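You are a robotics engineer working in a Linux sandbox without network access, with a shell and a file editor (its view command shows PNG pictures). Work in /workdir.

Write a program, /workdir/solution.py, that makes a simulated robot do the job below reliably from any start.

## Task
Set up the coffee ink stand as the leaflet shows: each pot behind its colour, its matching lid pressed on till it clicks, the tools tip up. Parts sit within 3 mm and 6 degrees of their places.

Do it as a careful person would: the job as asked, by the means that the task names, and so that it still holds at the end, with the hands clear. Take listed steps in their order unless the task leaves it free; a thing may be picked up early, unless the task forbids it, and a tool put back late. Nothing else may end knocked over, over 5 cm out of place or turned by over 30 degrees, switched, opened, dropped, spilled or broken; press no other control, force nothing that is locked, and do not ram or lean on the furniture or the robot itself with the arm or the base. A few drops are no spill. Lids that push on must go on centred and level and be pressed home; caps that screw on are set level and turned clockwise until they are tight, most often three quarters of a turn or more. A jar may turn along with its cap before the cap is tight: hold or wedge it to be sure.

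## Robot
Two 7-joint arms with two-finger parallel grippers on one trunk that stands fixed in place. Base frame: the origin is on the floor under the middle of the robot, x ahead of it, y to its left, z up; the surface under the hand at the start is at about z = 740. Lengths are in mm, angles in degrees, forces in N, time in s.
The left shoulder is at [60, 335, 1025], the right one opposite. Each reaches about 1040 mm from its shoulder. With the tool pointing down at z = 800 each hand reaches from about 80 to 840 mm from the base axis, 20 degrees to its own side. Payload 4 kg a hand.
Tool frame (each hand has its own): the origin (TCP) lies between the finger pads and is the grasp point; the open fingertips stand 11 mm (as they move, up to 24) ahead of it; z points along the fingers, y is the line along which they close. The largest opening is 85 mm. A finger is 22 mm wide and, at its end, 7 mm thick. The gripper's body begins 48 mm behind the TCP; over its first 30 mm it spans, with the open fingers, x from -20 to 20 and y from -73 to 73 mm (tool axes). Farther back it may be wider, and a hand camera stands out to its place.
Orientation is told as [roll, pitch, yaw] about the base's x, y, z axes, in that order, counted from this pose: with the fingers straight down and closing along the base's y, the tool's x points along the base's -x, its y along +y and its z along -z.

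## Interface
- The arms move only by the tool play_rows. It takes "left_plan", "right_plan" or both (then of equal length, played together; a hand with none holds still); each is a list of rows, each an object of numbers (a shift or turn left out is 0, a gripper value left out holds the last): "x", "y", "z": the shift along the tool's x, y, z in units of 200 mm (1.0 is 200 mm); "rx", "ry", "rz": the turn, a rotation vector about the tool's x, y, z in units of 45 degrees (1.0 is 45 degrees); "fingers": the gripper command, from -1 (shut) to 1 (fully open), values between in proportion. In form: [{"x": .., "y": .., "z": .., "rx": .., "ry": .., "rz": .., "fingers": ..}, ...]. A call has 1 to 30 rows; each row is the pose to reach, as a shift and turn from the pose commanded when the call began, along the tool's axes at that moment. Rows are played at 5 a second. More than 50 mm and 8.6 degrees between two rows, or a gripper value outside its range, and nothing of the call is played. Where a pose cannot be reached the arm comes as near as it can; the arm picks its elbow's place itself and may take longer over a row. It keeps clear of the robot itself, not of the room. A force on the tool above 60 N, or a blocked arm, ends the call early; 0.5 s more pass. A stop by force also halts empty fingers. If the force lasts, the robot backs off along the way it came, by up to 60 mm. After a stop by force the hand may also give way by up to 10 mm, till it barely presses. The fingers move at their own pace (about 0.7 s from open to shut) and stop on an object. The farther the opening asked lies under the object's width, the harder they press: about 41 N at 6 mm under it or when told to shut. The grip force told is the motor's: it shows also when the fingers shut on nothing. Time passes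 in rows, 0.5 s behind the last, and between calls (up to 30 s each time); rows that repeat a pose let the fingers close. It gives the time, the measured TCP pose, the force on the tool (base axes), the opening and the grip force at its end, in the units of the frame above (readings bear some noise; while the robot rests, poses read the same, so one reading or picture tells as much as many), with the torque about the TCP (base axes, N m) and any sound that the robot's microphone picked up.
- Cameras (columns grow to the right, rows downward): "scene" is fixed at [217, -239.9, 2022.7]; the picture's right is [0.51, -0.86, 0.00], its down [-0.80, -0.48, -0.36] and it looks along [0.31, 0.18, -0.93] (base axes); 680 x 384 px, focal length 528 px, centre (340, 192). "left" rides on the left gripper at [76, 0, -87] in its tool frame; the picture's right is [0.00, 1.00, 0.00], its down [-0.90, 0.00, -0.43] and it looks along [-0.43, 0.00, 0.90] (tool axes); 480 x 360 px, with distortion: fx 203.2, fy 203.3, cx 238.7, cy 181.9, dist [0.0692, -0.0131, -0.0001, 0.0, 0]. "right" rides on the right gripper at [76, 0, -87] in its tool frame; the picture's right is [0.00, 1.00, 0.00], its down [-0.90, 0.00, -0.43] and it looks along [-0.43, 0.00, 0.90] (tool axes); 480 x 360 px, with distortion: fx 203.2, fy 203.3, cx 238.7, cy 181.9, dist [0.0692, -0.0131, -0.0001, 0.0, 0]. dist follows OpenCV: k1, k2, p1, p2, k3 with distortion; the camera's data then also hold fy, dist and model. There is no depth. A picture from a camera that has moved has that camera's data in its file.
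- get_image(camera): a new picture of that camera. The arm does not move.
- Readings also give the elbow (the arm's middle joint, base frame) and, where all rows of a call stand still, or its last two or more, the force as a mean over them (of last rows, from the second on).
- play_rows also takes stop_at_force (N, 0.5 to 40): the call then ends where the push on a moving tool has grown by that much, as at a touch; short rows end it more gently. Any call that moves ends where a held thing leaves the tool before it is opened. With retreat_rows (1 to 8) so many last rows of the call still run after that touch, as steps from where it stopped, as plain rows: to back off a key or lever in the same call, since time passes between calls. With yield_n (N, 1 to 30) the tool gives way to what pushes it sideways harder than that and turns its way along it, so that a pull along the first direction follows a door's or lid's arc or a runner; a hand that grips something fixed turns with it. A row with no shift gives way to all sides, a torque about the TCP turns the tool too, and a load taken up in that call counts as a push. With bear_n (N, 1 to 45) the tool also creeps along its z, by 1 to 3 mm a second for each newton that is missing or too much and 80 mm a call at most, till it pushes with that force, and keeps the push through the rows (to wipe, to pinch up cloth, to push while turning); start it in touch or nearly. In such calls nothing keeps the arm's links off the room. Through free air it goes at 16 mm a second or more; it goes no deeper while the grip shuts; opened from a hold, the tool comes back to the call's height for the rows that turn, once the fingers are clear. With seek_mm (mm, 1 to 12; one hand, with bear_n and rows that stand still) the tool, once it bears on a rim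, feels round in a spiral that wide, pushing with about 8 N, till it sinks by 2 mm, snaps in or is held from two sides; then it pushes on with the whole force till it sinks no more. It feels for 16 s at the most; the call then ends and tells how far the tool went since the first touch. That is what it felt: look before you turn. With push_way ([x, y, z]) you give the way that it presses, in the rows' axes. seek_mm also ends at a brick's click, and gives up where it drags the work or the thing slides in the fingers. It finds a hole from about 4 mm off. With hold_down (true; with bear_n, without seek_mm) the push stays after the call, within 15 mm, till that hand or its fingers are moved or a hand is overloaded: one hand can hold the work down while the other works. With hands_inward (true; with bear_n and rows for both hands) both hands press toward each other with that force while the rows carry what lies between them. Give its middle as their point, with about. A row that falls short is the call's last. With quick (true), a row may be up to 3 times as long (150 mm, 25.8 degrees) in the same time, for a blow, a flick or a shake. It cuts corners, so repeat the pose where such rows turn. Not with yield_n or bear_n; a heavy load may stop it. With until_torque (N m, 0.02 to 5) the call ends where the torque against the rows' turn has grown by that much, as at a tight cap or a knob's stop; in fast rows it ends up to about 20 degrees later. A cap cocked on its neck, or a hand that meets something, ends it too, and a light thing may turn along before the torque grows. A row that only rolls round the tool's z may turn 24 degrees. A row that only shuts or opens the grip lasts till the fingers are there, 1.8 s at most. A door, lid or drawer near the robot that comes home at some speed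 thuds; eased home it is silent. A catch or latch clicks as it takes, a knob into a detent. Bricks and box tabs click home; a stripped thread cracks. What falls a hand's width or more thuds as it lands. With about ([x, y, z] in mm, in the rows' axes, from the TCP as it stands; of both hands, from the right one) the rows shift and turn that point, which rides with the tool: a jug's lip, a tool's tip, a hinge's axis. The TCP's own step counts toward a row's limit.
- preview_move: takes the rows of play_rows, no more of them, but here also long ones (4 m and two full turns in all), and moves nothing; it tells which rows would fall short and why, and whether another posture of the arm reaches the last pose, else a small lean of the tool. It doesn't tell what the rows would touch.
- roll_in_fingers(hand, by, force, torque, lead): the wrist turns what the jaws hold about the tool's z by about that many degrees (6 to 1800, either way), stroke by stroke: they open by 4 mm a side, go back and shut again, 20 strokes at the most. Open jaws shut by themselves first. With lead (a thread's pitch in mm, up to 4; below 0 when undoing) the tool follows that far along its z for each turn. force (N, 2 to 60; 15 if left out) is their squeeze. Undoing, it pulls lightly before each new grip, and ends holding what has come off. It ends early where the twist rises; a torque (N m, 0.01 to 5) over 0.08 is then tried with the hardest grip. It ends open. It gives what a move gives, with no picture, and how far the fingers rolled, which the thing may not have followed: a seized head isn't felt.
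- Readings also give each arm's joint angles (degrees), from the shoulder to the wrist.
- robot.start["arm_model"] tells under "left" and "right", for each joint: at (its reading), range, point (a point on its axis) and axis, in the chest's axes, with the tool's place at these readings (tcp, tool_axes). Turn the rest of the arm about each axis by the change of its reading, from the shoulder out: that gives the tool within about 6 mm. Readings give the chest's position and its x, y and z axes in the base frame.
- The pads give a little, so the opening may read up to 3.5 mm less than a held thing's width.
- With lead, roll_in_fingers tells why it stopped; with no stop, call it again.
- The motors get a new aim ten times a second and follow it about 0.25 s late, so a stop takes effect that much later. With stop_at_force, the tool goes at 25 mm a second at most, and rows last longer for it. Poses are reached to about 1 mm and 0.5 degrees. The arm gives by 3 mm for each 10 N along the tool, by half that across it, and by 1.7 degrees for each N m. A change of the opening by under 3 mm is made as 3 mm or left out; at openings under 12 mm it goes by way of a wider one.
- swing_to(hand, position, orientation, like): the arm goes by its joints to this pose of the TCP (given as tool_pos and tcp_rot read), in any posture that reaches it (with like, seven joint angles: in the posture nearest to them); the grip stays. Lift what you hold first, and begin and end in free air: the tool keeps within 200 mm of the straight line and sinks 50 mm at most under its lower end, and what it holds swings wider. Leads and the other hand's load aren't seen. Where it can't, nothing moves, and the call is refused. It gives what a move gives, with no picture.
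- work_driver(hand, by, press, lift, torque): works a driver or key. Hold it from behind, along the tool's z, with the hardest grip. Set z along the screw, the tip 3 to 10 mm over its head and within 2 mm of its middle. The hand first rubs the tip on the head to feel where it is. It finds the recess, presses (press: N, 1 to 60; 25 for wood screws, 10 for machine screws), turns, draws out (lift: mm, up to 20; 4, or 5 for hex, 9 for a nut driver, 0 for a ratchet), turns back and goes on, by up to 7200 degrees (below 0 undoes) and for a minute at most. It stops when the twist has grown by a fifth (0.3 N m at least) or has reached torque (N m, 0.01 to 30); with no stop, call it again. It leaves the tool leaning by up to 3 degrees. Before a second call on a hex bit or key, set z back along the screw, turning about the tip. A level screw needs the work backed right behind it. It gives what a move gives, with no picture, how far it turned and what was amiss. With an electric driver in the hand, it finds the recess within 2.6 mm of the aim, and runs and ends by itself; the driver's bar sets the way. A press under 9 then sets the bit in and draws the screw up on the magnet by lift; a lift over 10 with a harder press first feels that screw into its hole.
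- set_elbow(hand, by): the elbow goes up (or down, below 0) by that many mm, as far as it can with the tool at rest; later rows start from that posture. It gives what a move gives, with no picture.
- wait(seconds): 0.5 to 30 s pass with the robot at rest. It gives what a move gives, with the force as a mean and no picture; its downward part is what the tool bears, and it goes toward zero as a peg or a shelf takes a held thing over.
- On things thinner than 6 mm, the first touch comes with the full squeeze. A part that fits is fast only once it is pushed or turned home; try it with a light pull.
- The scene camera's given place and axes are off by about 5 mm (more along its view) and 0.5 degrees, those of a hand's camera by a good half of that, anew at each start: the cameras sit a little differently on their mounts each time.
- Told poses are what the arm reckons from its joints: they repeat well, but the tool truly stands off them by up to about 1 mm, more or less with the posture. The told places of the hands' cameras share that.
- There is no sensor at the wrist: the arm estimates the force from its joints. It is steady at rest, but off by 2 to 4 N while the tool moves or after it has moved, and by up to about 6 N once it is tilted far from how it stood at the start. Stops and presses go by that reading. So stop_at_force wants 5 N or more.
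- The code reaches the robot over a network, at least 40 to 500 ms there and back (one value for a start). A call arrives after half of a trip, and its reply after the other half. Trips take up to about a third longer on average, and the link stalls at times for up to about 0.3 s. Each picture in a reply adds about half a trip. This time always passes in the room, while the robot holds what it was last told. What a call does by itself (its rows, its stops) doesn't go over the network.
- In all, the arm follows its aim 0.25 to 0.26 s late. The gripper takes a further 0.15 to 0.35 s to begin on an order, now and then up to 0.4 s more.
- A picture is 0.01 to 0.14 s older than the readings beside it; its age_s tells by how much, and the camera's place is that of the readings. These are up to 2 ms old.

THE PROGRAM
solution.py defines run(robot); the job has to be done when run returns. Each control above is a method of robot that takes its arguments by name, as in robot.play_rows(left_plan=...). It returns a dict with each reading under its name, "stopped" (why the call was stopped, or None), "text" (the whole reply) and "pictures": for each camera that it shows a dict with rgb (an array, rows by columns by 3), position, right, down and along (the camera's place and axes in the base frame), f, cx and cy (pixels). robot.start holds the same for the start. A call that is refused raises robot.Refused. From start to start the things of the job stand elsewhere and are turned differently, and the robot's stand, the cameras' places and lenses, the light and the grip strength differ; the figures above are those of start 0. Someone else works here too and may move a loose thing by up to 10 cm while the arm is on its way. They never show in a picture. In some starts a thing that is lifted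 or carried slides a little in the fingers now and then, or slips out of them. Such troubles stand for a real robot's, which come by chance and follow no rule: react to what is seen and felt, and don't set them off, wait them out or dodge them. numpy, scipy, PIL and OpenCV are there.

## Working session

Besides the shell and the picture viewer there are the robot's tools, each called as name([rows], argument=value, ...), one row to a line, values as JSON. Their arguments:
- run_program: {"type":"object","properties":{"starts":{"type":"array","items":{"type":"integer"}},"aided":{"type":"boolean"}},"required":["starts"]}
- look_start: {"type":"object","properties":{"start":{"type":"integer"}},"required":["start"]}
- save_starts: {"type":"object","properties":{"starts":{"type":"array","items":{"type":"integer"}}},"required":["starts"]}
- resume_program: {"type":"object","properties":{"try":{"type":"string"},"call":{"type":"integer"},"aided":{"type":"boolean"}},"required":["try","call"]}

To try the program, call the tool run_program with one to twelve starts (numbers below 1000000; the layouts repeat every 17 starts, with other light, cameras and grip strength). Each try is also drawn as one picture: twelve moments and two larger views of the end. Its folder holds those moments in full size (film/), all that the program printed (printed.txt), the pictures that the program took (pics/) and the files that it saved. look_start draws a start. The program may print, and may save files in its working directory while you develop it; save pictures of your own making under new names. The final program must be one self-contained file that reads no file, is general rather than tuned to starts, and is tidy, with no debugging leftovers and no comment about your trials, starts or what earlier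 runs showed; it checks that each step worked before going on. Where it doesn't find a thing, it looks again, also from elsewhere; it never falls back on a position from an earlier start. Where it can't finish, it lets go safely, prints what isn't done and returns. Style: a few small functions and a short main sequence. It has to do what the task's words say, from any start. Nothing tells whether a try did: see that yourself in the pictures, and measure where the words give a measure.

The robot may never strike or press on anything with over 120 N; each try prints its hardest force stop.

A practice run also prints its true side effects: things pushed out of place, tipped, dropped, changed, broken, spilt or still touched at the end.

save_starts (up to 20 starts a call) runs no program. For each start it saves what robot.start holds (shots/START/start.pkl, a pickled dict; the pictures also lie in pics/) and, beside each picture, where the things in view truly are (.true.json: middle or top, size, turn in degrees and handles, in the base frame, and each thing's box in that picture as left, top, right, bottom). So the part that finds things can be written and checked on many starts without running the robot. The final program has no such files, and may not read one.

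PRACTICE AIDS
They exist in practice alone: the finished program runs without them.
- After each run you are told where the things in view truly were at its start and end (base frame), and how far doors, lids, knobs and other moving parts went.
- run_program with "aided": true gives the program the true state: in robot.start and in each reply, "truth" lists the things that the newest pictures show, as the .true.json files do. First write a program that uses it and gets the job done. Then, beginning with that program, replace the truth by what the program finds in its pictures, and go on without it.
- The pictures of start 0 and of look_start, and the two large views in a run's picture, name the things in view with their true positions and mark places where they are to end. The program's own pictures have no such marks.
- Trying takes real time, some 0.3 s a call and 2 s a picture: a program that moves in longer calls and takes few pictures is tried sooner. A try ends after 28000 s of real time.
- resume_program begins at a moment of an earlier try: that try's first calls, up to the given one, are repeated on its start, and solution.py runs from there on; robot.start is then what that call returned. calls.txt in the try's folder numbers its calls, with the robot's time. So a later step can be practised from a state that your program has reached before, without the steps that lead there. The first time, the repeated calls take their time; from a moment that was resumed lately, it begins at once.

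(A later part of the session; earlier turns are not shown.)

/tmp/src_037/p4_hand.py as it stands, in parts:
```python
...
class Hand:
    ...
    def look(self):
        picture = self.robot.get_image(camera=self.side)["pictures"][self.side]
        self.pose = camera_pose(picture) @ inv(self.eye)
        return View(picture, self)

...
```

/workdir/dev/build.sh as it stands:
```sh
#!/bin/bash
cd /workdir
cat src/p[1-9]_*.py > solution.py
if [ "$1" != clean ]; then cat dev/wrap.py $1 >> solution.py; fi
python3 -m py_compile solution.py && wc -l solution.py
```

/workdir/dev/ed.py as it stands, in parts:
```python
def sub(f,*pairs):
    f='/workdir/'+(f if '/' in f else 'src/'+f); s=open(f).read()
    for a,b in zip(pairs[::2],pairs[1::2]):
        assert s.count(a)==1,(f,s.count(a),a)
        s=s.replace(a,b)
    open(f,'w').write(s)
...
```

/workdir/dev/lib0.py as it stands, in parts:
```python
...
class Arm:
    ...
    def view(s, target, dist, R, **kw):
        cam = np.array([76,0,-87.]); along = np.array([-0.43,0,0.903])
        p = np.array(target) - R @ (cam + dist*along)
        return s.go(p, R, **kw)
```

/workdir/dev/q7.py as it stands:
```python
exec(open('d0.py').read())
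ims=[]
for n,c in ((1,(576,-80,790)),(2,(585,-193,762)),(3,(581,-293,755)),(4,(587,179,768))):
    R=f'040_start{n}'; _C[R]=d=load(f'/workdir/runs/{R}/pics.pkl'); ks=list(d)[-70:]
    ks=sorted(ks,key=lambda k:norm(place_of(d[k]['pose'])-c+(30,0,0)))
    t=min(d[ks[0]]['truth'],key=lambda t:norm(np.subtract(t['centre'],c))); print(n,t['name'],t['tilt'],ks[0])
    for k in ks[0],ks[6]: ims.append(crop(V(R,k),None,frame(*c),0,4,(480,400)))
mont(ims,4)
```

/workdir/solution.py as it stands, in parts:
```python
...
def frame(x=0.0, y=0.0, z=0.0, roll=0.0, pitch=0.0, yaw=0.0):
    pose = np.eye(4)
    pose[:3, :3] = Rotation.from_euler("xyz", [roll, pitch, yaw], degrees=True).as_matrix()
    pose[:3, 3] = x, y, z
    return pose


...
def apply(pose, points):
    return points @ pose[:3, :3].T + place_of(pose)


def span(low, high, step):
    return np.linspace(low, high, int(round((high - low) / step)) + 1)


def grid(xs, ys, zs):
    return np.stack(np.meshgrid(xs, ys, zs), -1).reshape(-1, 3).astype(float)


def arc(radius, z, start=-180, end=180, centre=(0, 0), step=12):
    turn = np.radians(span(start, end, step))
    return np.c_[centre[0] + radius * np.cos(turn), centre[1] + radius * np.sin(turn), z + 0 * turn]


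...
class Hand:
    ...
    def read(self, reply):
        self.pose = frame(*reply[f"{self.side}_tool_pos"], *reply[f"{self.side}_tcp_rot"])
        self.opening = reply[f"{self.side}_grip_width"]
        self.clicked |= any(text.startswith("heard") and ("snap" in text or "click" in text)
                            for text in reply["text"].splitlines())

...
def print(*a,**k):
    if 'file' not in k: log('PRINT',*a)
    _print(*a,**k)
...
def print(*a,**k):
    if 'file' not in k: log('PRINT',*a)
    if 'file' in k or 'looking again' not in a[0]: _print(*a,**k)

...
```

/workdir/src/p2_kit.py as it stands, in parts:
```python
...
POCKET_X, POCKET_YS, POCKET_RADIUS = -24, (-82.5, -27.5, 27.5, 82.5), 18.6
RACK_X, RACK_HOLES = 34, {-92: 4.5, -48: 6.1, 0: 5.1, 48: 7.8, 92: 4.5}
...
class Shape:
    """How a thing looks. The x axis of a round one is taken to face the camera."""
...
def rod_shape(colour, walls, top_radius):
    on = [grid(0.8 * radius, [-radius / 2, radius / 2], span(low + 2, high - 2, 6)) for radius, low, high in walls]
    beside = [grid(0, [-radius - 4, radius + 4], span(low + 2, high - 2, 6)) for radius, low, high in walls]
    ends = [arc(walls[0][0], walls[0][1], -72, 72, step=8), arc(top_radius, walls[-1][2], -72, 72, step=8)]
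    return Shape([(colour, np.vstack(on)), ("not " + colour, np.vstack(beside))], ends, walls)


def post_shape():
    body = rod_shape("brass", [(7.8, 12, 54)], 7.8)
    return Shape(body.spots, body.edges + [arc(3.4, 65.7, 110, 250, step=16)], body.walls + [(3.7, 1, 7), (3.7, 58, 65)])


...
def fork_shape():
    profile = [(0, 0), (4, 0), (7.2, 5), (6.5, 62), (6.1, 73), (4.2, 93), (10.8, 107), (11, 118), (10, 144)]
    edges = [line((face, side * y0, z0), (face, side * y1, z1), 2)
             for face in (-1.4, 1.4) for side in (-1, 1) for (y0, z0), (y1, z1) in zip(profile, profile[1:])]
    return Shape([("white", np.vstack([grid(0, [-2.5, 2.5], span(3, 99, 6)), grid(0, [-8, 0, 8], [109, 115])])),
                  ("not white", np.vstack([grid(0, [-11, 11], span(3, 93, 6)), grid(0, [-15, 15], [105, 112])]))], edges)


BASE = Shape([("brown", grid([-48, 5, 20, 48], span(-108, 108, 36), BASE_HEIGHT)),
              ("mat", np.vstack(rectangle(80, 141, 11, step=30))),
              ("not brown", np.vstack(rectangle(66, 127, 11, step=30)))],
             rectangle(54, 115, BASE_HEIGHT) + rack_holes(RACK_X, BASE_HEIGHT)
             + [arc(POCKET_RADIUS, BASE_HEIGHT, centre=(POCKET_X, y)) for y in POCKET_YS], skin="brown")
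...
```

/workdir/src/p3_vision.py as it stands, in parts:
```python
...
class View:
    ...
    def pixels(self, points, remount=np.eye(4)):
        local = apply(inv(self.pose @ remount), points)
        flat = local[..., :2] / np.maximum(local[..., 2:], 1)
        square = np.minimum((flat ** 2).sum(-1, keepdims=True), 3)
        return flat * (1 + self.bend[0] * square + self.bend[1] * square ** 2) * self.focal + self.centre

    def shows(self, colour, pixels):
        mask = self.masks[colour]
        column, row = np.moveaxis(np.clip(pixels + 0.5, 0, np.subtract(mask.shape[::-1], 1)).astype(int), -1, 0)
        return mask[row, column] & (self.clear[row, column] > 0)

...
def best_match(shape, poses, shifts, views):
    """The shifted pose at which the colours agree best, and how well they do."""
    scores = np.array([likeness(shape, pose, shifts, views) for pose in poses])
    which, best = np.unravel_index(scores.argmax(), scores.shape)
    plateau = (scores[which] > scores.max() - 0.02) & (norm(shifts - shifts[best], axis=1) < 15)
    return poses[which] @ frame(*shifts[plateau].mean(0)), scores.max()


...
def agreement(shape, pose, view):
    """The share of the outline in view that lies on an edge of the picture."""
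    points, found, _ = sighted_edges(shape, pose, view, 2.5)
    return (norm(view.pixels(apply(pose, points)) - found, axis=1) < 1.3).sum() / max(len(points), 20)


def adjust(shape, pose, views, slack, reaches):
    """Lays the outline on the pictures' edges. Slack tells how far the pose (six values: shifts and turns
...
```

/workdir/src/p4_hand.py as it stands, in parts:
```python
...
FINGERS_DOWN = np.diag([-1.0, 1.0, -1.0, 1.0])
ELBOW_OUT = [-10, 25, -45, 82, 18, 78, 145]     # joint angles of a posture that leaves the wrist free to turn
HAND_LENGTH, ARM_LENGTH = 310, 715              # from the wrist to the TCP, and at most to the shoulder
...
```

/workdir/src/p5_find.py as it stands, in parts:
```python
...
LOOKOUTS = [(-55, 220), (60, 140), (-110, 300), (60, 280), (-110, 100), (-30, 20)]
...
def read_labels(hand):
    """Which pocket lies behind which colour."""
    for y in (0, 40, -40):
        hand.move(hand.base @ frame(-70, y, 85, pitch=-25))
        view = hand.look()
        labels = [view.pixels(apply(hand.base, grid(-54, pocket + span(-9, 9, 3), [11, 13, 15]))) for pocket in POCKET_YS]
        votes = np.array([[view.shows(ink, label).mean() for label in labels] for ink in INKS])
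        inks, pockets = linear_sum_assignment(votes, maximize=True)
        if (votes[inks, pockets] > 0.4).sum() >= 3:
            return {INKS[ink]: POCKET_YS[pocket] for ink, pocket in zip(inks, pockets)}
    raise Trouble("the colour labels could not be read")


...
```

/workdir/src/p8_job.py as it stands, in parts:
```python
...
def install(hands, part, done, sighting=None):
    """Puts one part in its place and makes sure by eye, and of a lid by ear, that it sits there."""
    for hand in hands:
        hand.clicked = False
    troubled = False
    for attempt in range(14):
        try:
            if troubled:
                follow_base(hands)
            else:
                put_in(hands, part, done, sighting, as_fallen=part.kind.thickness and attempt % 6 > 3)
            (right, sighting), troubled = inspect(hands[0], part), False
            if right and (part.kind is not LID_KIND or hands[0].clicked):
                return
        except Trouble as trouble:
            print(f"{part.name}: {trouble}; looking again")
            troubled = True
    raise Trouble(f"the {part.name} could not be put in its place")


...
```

run_program(starts=[1,3,5,6], aided=true)

```text
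start 1: the program ran to its end; ended at 1681 s after 1433 calls; force stops 0; side effects: none; picture: runs/041_start1/film.png
truly, at the start (base frame, mm): pale coffee ink pot middle [615.0, 270.0, 768.0], turned -90.0 degrees; light coffee ink pot middle [549.0, 190.0, 768.0], turned 165.0 degrees; strong coffee ink pot middle [535.0, 270.0, 768.0], turned -90.0 degrees; dark coffee ink pot middle [630.0, 209.0, 768.0], turned -56.0 degrees; rail post middle [695.0, 180.0, 784.0], turned -90.0 degrees; rail post middle [695.0, 120.0, 784.0], turned -90.0 degrees; tool rail middle [760.0, 150.0, 762.0], turned -90.0 degrees; inking fork middle [695.0, -190.0, 825.0], turned -90.0 degrees; wash brush middle [695.0, -120.0, 828.0], turned -90.0 degrees; dip pen middle [695.0, -60.0, 826.0], turned -90.0 degrees; pot lid middle [535.0, -270.0, 755.0], turned -90.0 degrees; pot lid middle [615.0, -270.0, 755.0], turned -90.0 degrees; pot lid middle [615.0, -190.0, 755.0], turned -90.0 degrees; pot lid middle [535.0, -190.0, 755.0], turned -90.0 degrees; ink stand base middle [565.0, 0.0, 760.0], turned -90.0 degrees; ink stand project board middle [635.0, 0.0, 764.0], turned -90.0 degrees
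truly, at the end (base frame, mm): pale coffee ink pot middle [542.0, 83.0, 776.0], turned -90.0 degrees; light coffee ink pot middle [541.0, 27.0, 776.0], turned 62.0 degrees; strong coffee ink pot middle [542.0, -26.0, 776.0], turned -153.0 degrees; dark coffee ink pot middle [542.0, -82.0, 776.0], turned -101.0 degrees; rail post middle [695.0, 180.0, 784.0], turned -90.0 degrees; rail post middle [695.0, 120.0, 784.0], turned -90.0 degrees; tool rail middle [760.0, 150.0, 762.0], turned -90.0 degrees; inking fork middle [695.0, -190.0, 825.0], turned -90.0 degrees; wash brush middle [695.0, -120.0, 828.0], turned -90.0 degrees; dip pen middle [695.0, -60.0, 826.0], turned -90.0 degrees; pot lid middle [535.0, -270.0, 755.0], turned -90.0 degrees; pot lid middle [615.0, -270.0, 755.0], turned -90.0 degrees; pot lid middle [583.0, -161.0, 755.0], turned 77.0 degrees; pot lid middle [542.0, -82.0, 794.0], turned -90.0 degrees; yellow t-shirt middle [669.0, -533.0, 774.0], its own corners (two of the hem, then the upper outer ends) [[738.0, -533.0, 742.0], [681.0, -533.0, 741.0], [641.0, -439.0, 741.0], [728.0, -615.0, 745.0]], the middle of its top edge [578.0, -527.0, 741.0], 21% lying open; ink stand base middle [566.0, 0.0, 760.0], turned -90.0 degrees
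Stopped: the red lid could not be put in its place.
Not in place: red lid, orange lid, yellow lid.

start 3: the program ran to its end; ended at 1287 s after 886 calls; force stops 0; side effects: none; picture: runs/041_start3/film.png
truly, at the start (base frame, mm): pale coffee ink pot middle [615.0, 120.0, 768.0], turned -90.0 degrees; light coffee ink pot middle [516.0, 54.0, 768.0], turned 113.0 degrees; strong coffee ink pot middle [535.0, 120.0, 768.0], turned -90.0 degrees; dark coffee ink pot middle [610.0, 54.0, 768.0], turned -118.0 degrees; rail post middle [695.0, 30.0, 784.0], turned -90.0 degrees; rail post middle [695.0, -30.0, 784.0], turned -90.0 degrees; tool rail middle [760.0, 0.0, 762.0], turned -90.0 degrees; inking fork middle [695.0, -340.0, 825.0], turned -90.0 degrees; wash brush middle [695.0, -270.0, 828.0], turned -90.0 degrees; dip pen middle [695.0, -210.0, 826.0], turned -90.0 degrees; pot lid middle [535.0, -420.0, 755.0], turned -90.0 degrees; pot lid middle [615.0, -420.0, 755.0], turned -90.0 degrees; pot lid middle [615.0, -340.0, 755.0], turned -90.0 degrees; pot lid middle [535.0, -340.0, 755.0], turned -90.0 degrees; ink stand base middle [565.0, -150.0, 760.0], turned -90.0 degrees; ink stand project board middle [635.0, -150.0, 764.0], turned -90.0 degrees
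truly, at the end (base frame, mm): pale coffee ink pot middle [542.0, -66.0, 776.0], turned -90.0 degrees; light coffee ink pot middle [541.0, -122.0, 776.0], turned 121.0 degrees; strong coffee ink pot middle [542.0, -177.0, 776.0], turned -90.0 degrees; dark coffee ink pot middle [541.0, -232.0, 776.0], turned 5.0 degrees; rail post middle [695.0, 30.0, 784.0], turned -90.0 degrees; rail post middle [695.0, -30.0, 784.0], turned -90.0 degrees; tool rail middle [760.0, 0.0, 762.0], turned -90.0 degrees; inking fork middle [695.0, -340.0, 825.0], turned -90.0 degrees; wash brush middle [695.0, -270.0, 828.0], turned -90.0 degrees; dip pen middle [695.0, -210.0, 826.0], turned -90.0 degrees; pot lid middle [579.0, -278.0, 766.0], turned -80.0 degrees; pot lid middle [541.0, -122.0, 794.0], turned -90.0 degrees; pot lid middle [542.0, -177.0, 795.0], turned 58.0 degrees; pot lid middle [541.0, -232.0, 794.0], turned -90.0 degrees; yellow t-shirt middle [669.0, -683.0, 774.0], its own corners (two of the hem, then the upper outer ends) [[738.0, -683.0, 742.0], [681.0, -683.0, 741.0], [641.0, -589.0, 741.0], [728.0, -765.0, 745.0]], the middle of its top edge [578.0, -677.0, 741.0], 21% lying open; ink stand base middle [565.0, -150.0, 760.0], turned -90.0 degrees
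Stopped: the yellow lid could not be put in its place.
Not in place: yellow lid.

start 5: the program ran to its end; ended at 1338 s after 1024 calls; force stops 0; side effects: none; picture: runs/041_start5/film.png
truly, at the start (base frame, mm): pale coffee ink pot middle [615.0, 270.0, 768.0], turned -90.0 degrees; light coffee ink pot middle [535.0, 190.0, 768.0], turned -90.0 degrees; strong coffee ink pot middle [535.0, 270.0, 768.0], turned -90.0 degrees; dark coffee ink pot middle [615.0, 170.0, 768.0], turned 107.0 degrees; rail post middle [695.0, 180.0, 784.0], turned -90.0 degrees; rail post middle [695.0, 120.0, 784.0], turned -90.0 degrees; tool rail middle [760.0, 150.0, 762.0], turned -90.0 degrees; inking fork middle [695.0, -190.0, 825.0], turned -90.0 degrees; wash brush middle [695.0, -120.0, 828.0], turned -90.0 degrees; dip pen middle [695.0, -60.0, 826.0], turned -90.0 degrees; pot lid middle [535.0, -270.0, 755.0], turned -90.0 degrees; pot lid middle [615.0, -270.0, 755.0], turned -90.0 degrees; pot lid middle [615.0, -190.0, 755.0], turned -90.0 degrees; pot lid middle [524.0, -171.0, 755.0], turned 179.0 degrees; ink stand base middle [565.0, 0.0, 760.0], turned -90.0 degrees; ink stand project board middle [635.0, 0.0, 764.0], turned -90.0 degrees
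truly, at the end (base frame, mm): pale coffee ink pot middle [541.0, 83.0, 776.0], turned -92.0 degrees; light coffee ink pot middle [541.0, 28.0, 776.0], turned -90.0 degrees; strong coffee ink pot middle [542.0, -26.0, 776.0], turned 123.0 degrees; dark coffee ink pot middle [542.0, -82.0, 776.0], turned 28.0 degrees; rail post middle [695.0, 180.0, 784.0], turned -90.0 degrees; rail post middle [695.0, 120.0, 784.0], turned -90.0 degrees; tool rail middle [760.0, 150.0, 762.0], turned -90.0 degrees; inking fork middle [695.0, -190.0, 825.0], turned -90.0 degrees; wash brush middle [695.0, -120.0, 828.0], turned -90.0 degrees; dip pen middle [695.0, -60.0, 826.0], turned -90.0 degrees; pot lid middle [535.0, -270.0, 755.0], turned -90.0 degrees; pot lid middle [615.0, -270.0, 755.0], turned -90.0 degrees; pot lid middle [615.0, -190.0, 755.0], turned -90.0 degrees; pot lid middle [572.0, -83.0, 788.0], turned 177.0 degrees; yellow t-shirt middle [669.0, -533.0, 774.0], its own corners (two of the hem, then the upper outer ends) [[738.0, -533.0, 742.0], [681.0, -533.0, 741.0], [641.0, -439.0, 741.0], [728.0, -615.0, 745.0]], the middle of its top edge [578.0, -527.0, 741.0], 21% lying open; ink stand base middle [566.0, 1.0, 760.0], turned -90.0 degrees
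Stopped: the black lid could not be put in its place.
Not in place: black lid, red lid, orange lid, yellow lid.

start 6: the program ran to its end; ended at 970 s after 725 calls; force stops 0; side effects: none; picture: runs/041_start6/film.png
truly, at the start (base frame, mm): pale coffee ink pot middle [615.0, 270.0, 768.0], turned -90.0 degrees; light coffee ink pot middle [535.0, 190.0, 768.0], turned -90.0 degrees; strong coffee ink pot middle [535.0, 270.0, 768.0], turned -90.0 degrees; dark coffee ink pot middle [615.0, 190.0, 768.0], turned -90.0 degrees; rail post middle [695.0, 180.0, 784.0], turned -90.0 degrees; rail post middle [695.0, 120.0, 784.0], turned -90.0 degrees; tool rail middle [760.0, 150.0, 762.0], turned -90.0 degrees; inking fork middle [695.0, -190.0, 825.0], turned -90.0 degrees; wash brush middle [695.0, -120.0, 828.0], turned -90.0 degrees; dip pen middle [695.0, -60.0, 826.0], turned -90.0 degrees; pot lid middle [535.0, -270.0, 755.0], turned -90.0 degrees; pot lid middle [615.0, -270.0, 755.0], turned -90.0 degrees; pot lid middle [596.0, -189.0, 755.0], turned 19.0 degrees; pot lid middle [535.0, -190.0, 755.0], turned -90.0 degrees; ink stand base middle [565.0, 0.0, 760.0], turned -90.0 degrees; ink stand project board middle [635.0, 0.0, 764.0], turned -90.0 degrees
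truly, at the end (base frame, mm): pale coffee ink pot middle [542.0, 83.0, 776.0], turned -90.0 degrees; light coffee ink pot middle [541.0, 27.0, 776.0], turned -180.0 degrees; strong coffee ink pot middle [542.0, -28.0, 776.0], turned -83.0 degrees; dark coffee ink pot middle [542.0, -82.0, 776.0], turned -90.0 degrees; rail post middle [695.0, 180.0, 784.0], turned -90.0 degrees; rail post middle [695.0, 120.0, 784.0], turned -90.0 degrees; tool rail middle [760.0, 150.0, 762.0], turned -90.0 degrees; inking fork middle [695.0, -190.0, 825.0], turned -90.0 degrees; wash brush middle [695.0, -120.0, 828.0], turned -90.0 degrees; dip pen middle [695.0, -60.0, 826.0], turned -90.0 degrees; pot lid middle [535.0, -270.0, 755.0], turned -90.0 degrees; pot lid middle [615.0, -270.0, 755.0], turned -90.0 degrees; pot lid middle [596.0, -190.0, 755.0], turned 19.0 degrees; pot lid middle [573.0, -163.0, 761.0], turned 90.0 degrees; yellow t-shirt middle [669.0, -533.0, 774.0], its own corners (two of the hem, then the upper outer ends) [[738.0, -533.0, 742.0], [681.0, -533.0, 741.0], [640.0, -439.0, 741.0], [728.0, -615.0, 745.0]], the middle of its top edge [578.0, -528.0, 741.0], 21% lying open; ink stand base middle [565.0, 0.0, 760.0], turned -90.0 degrees
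Stopped: the black lid could not be put in its place.
Not in place: black lid, red lid, orange lid, yellow lid.
```

```bash
cd /workdir; for n in 1 3 5 6; do echo "--- $n"; grep -E "DROP|PRINT|PLAN" runs/041_start$n/log.txt | grep -v purpose | cut -d' ' -f3- | sed 's/; looking again//; s/  */ /g' | uniq -c | sed 's/^ *1 //' | cut -c1-70 | tr '\n' ';'; echo; done; cd dev; sed -i 's/040_start/041_start/; s/for n,c in .*/for n,c in ((1,(583,-161,755)),(3,(579,-278,766)),(5,(572,-83,788)),(6,(573,-163,761))):/' q7.py; python3 q7.py
```

```text
--- 1
PRINT black pot: the black pot is no longer where it was; DROP at [ 11. 139.9 96.3];PRINT black pot: the black pot was not found; DROP at [-33. 270.2 90.9]; PLAN left take [ -0.3 326.9 34.9 0. 45. 65.8]; DROP at [ 11.8 181.4 95.8]; DROP at [ 36.4 269.9 96.5]; DROP at [ -7.3 -189.5 87.5]; DROP at [ 12.6 -117.1 87.6];      6 PRINT red lid: the red lid does not go into its place;PRINT Stopped: the red lid could not be put in its place.;PRINT Not in place: red lid, orange lid, yellow lid.;
--- 3
 DROP at [ 27.1 203.7 96.6]; PLAN right take [ -16.7 149.1 34.9 0. 45. -118.7]; DROP at [ -3.8 269.9 96.5]; DROP at [ 11.5 174.8 96.3]; DROP at [ 39.2 269.9 96.4]; DROP at [ -33.8 -190.1 72.9]; DROP at [ 12.7 -174.9 88.7]; DROP at [ 22.6 -271.1 88.1]; DROP at [ 12.8 -151.6 87.6];      6 PRINT yellow lid: the yellow lid is no longer where it was;PRINT Stopped: the yellow lid could not be put in its place.;PRINT Not in place: yellow lid.;
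--- 5
 DROP at [ 11.7 -29.9 96.2]; DROP at [ -4.1 -27.6 95.8]; PLAN right shift [-23.9 -26.4 53.5 2.5 12.9 -25.3]; PLAN right take [ 104.7 -312.5 34.9 0. 45. 175.3]; DROP at [ 12.3 138.3 95.6];PRINT yellow pot: the yellow pot is no longer where it was; DROP at [ 52.8 210.1 96.4];PRINT yellow pot: the yellow pot was not found; DROP at [ 2.3 -83.1 86.7];      6 PRINT black lid: the black lid was not found;PRINT Stopped: the black lid could not be put in its place.;PRINT Not in place: black lid, red lid, orange lid, yellow lid.;
--- 6
 DROP at [ 45.4 190.2 93.7]; DROP at [ 11.8 138.2 96.1];PRINT red pot: the red pot is no longer where it was;PRINT red pot: the red pot was not found; DROP at [11.1 59.4 95.5]; DROP at [ 45.2 270.2 86.7]; DROP at [ 12.3 -124.5 87.9];      6 PRINT black lid: the black lid is no longer where it was;PRINT Stopped: the black lid could not be put in its place.;PRINT Not in place: black lid, red lid, orange lid, yellow lid.;
1 pot lid 180 1322
3 pot lid 45 772
5 pot lid 44 883
6 pot lid 160 684
```

View /workdir/v/a.png

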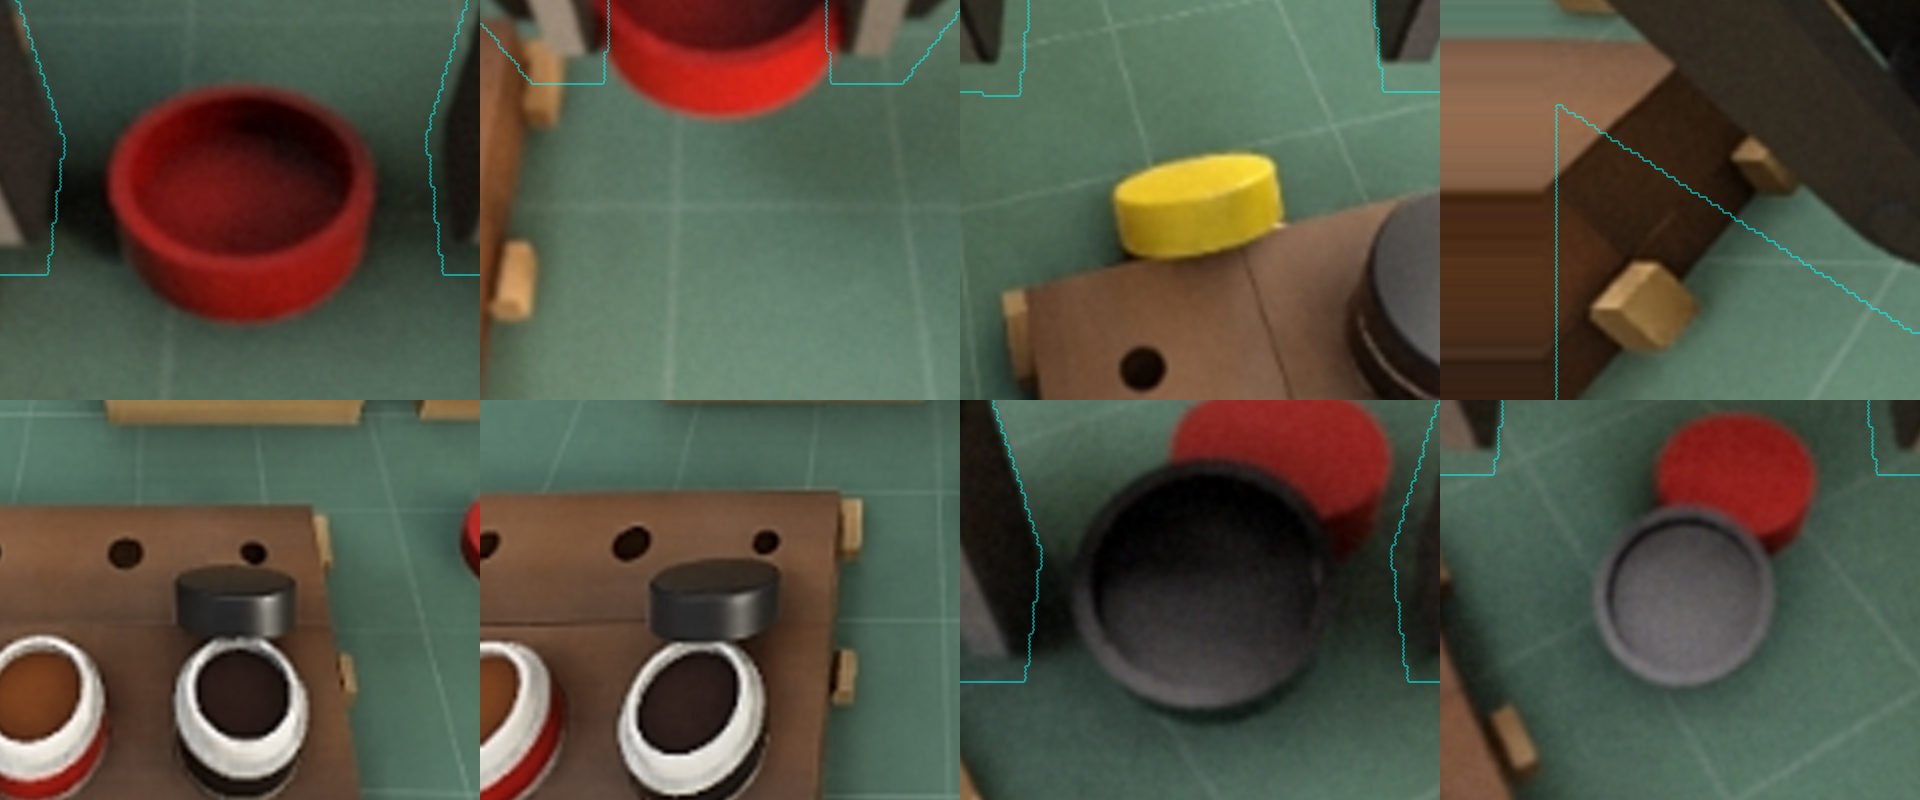

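```bash
cd /workdir; dev/build.sh clean; python3 -m pyflakes solution.py 2>&1 | head -3; awk 'length>120{print FILENAME":"FNR": "length}' src/*.py; python3 - <<'E'
import ast,re,collections
s=open('/workdir/solution.py').read(); t=ast.parse(s)
names=[n.name for n in ast.walk(t) if isinstance(n,(ast.FunctionDef,ast.ClassDef))]+[x.id for n in t.body if isinstance(n,ast.Assign) for x in ast.walk(n) if isinstance(x,ast.Name) and isinstance(x.ctx,ast.Store)]
print('unused',[n for n in names if len(re.findall(r'\b'+n+r'\b',s))<2])
for f in ast.walk(t):
    if isinstance(f,ast.FunctionDef):
        st={x.id for x in ast.walk(f) if isinstance(x,ast.Name) and isinstance(x.ctx,ast.Store)}|{a.arg for a in f.args.args}
        ld={x.id for x in ast.walk(f) if isinstance(x,ast.Name) and isinstance(x.ctx,ast.Load)}
        if st-ld-{'_'}: print(f.name,st-ld-{'_'})
        if f.end_lineno-f.lineno>22: print('long',f.name,f.end_lineno-f.lineno)
E
grep -n -i "open(\|pickle\|truth\|start [0-9]\|trial\|debug" solution.py
```

```text
1205 solution.py
python3.13: No module named pyflakes
src/p2_kit.py:64: 121
src/p2_kit.py:77: 121
src/p2_kit.py:140: 125
src/p3_vision.py:70: 126
src/p3_vision.py:148: 121
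src/p4_hand.py:56: 121
src/p4_hand.py:58: 126
src/p5_find.py:16: 121
src/p5_find.py:36: 122
src/p5_find.py:51: 122
src/p5_find.py:130: 122
src/p7_fallen.py:4: 122
src/p7_fallen.py:49: 126
unused ['run']
long colour_masks 25
long retrieve 23
```

```bash
cd /workdir; grep -B7 -A3 "PRINT yellow pot: the left arm fell" runs/040_start2/log.txt | cut -c1-190; n=$(grep "PRINT yellow pot: the left arm fell" runs/040_start2/log.txt | tr -d '[' | cut -d' ' -f1); awk -v n=$n '$1>=n-4 && $1<=n+1' runs/040_start2/moves.txt; for l in p2_kit.py:64 p2_kit.py:77 p2_kit.py:140 p3_vision.py:70 p3_vision.py:148 p4_hand.py:56 p4_hand.py:58 p5_find.py:16 p5_find.py:36 p5_find.py:51 p5_find.py:130 p7_fallen.py:4 p7_fallen.py:49; do sed -n "${l#*:}p" src/${l%:*}; done
```

```text
[495 696s]   confirm False [487, 495, 489] score 0.0 [646.2 163.7 765.9] [0.41, 0.47, 0.56]
[495 696s]   confirm False [495, 487, 493] score 0.0 [673.8 187.5 765.9] [0.42, 0.56, 0.77]
[495 696s]   lying left 487 true [-21.5  81.5  33.9] tilt 36 yaw -90.0
[495 696s]   PLAN left shift [-21.3  82.3  60.    2.3 -20.6 175.8]
[503 716s]   reached [ 0.1 -0.2  0.1] F [1.2, -0.3, 1.4]
[508 734s]   msg left [676.9, 316.9, 868.8] ['left hand out of reach, approached as far as the arm can: row 7 (row 7: joint 6, 7 at its end (1 is at the shoulder); short by 14.0 mm and 0.0 d
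[510 741s]   reached [-0.3  0.2 19.1] F [0.0, 2.7, 2.1]
[512 744s] PRINT yellow pot: the left arm fell short (out of reach); looking again
[522 759s]   confirm False [520, 522] score 0.0 [540.6  82.5 759.8] [0.35, 0.37]
[526 763s]   confirm False [524, 526] score 0.0 [539.8  82.8 755.4] [0.51, 0.47]
[526 763s]   SEAT yellow pot None False true-this [  1.4 -56.    0.9] tilt 0
509 l _dropmove<reach_down<lay_aside 5 STOP [0. 0. 0.] [0.0, 0.0, 0.0]
510 l _dropmove<reach_down<lay_aside   [-0.3  0.2 -0.8] [0.09, 0.11, -0.03]
511 l _dropmove<fingers<let_go   [ 0.5  0.2 -0.3] [0.09, 0.11, -0.03]
512 l _dropmove<rise<let_go   [0.6 0.5 0. ] [0.09, 0.01, -0.03]
513 l _dropmove<swing_over<follow_base   [0.8 0.9 0.8] [-0.38, -0.03, 0.14]
    return Shape(body.spots, body.edges + [arc(3.4, 65.7, 110, 250, step=16)], body.walls + [(3.7, 1, 7), (3.7, 58, 65)])
                  ("not white", np.vstack([grid(0, [-11, 11], span(3, 93, 6)), grid(0, [-15, 15], [105, 112])]))], edges)
    posts = [Part(f"{side} post", POST, POST_KIND, frame(RACK_X, y, 10), base) for side, y in (("right", -92), ("left", 92))]
        """Counts the bright streak along a lying rod as its colour; on brass, where it looks like an edge, paints it over."""
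    clear = view.shows("anything", middles) & np.any([view.shows(shape.skin, middles + k * normals) for k in (-3, 3)], 0)
        rows = [dict(zip(("x", "y", "z", "rx", "ry", "rz"), (share * np.r_[shift / 200, turn / 45]).tolist()), **fingers)
        reply = self.order(self.robot.play_rows, **{f"{self.side}_plan": rows}, **({"stop_at_force": touch} if touch else {}))
        pose, score = max((best_match(BASE, poses, shifts, [hand.look()]) for hand in hands), key=lambda match: match[1])
        base, remount = adjust(BASE, rough, views, [10, 10, 10, 0.3, 0.3, 3, 4, 4, 4, 1, 1, 1], (14, 10, 7, 4, 2.5, 2, 2))
        labels = [view.pixels(apply(hand.base, grid(-54, pocket + span(-9, 9, 3), [11, 13, 15]))) for pocket in POCKET_YS]
    for hand, lookout in [(hand, lookout) for some in (LOOKOUTS[:2], LOOKOUTS[2:]) for hand in hands for lookout in some]:
SEARCH_SPOTS = [(90, 50), (60, 240), (60, 430), (-170, 130)]                           # from the base, to the hand's side
        outline = [agreement(part.shape, guess, view) + 0.7 * view.shows("white", view.pixels(axis)).mean() for view in views]
```

```bash
cd /workdir; python3 - <<'E'
exec(open('dev/ed.py').read())
sub('p2_kit.py','''    body = rod_shape("brass", [(7.8, 12, 54)], 7.8)
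    return Shape(body.spots, body.edges + [arc(3.4, 65.7, 110, 250, step=16)], body.walls + [(3.7, 1, 7), (3.7, 58, 65)])
''','''    body, pegs = rod_shape("brass", [(7.8, 12, 54)], 7.8), [(3.7, 1, 7), (3.7, 58, 65)]
    return Shape(body.spots, body.edges + [arc(3.4, 65.7, 110, 250, step=16)], body.walls + pegs)
''','''    return Shape([("white", np.vstack([grid(0, [-2.5, 2.5], span(3, 99, 6)), grid(0, [-8, 0, 8], [109, 115])])),
                  ("not white", np.vstack([grid(0, [-11, 11], span(3, 93, 6)), grid(0, [-15, 15], [105, 112])]))], edges)
''','''    on = [grid(0, [-2.5, 2.5], span(3, 99, 6)), grid(0, [-8, 0, 8], [109, 115])]
    beside = [grid(0, [-11, 11], span(3, 93, 6)), grid(0, [-15, 15], [105, 112])]
    return Shape([("white", np.vstack(on)), ("not white", np.vstack(beside))], edges)
''','''frame(RACK_X, y, 10), base) for side''','''frame(RACK_X, y, 10), base)
             for side''')
sub('p3_vision.py','''"""Counts the bright streak along a lying rod as its colour; on brass, where it looks like an edge, paints it over."""''',
'''"""Counts the bright streak along a lying rod as its colour. On brass it looks like an edge: paints it over."""''',
'''    clear = view.shows("anything", middles) & np.any([view.shows(shape.skin, middles + k * normals) for k in (-3, 3)], 0)
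''','''    on_skin = view.shows(shape.skin, middles - 3 * normals) | view.shows(shape.skin, middles + 3 * normals)
    clear = view.shows("anything", middles) & on_skin
''')
sub('p4_hand.py','''        rows = [dict(zip(("x", "y", "z", "rx", "ry", "rz"), (share * np.r_[shift / 200, turn / 45]).tolist()), **fingers)
''','''        guard = {"stop_at_force": touch} if touch else {}
        rows = [dict(zip(ROW_KEYS, (share * np.r_[shift / 200, turn / 45]).tolist()), **fingers)
''','''**({"stop_at_force": touch} if touch else {}))''','**guard)','''ELBOW_OUT = [''','''ROW_KEYS = ("x", "y", "z", "rx", "ry", "rz")
ELBOW_OUT = [''')
sub('p5_find.py','''        pose, score = max((best_match(BASE, poses, shifts, [hand.look()]) for hand in hands), key=lambda match: match[1])
''','''        matches = [best_match(BASE, poses, shifts, [hand.look()]) for hand in hands]
        pose, score = max(matches, key=lambda match: match[1])
''','''        base, remount = adjust(BASE, rough, views, [10, 10, 10, 0.3, 0.3, 3, 4, 4, 4, 1, 1, 1], (14, 10, 7, 4, 2.5, 2, 2))
''','''        slack = [10, 10, 10, 0.3, 0.3, 3, 4, 4, 4, 1, 1, 1]
        base, remount = adjust(BASE, rough, views, slack, (14, 10, 7, 4, 2.5, 2, 2))
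''','''        labels = [view.pixels(apply(hand.base, grid(-54, pocket + span(-9, 9, 3), [11, 13, 15]))) for pocket in POCKET_YS]
''','''        labels = [apply(hand.base, grid(-54, pocket + span(-9, 9, 3), [11, 13, 15])) for pocket in POCKET_YS]
''','view.shows(ink, label)','view.shows(ink, view.pixels(label))',
'[(hand, lookout) for some in (LOOKOUTS[:2], LOOKOUTS[2:]) for hand in hands for lookout in some]','[*product(hands, LOOKOUTS[:2]), *product(hands, LOOKOUTS[2:])]')
sub('p7_fallen.py','''(-170, 130)]                           # from the base, to the hand's side''','''(-170, 130)]    # from the base, to the hand's side''',
'''        outline = [agreement(part.shape, guess, view) + 0.7 * view.shows("white", view.pixels(axis)).mean() for view in views]
        return bonus + np.mean(outline) + likeness''','''        outline = np.mean([agreement(part.shape, guess, view) for view in views])
        pale = np.mean([view.shows("white", view.pixels(axis)) for view in views])
        return bonus + outline + 0.7 * pale + likeness''')
E
dev/build.sh clean; awk 'length>120' solution.py; md5sum solution.py
```

```text
1213 solution.py
af76f5b4749b4d299d92694d6b074c96  solution.py
```

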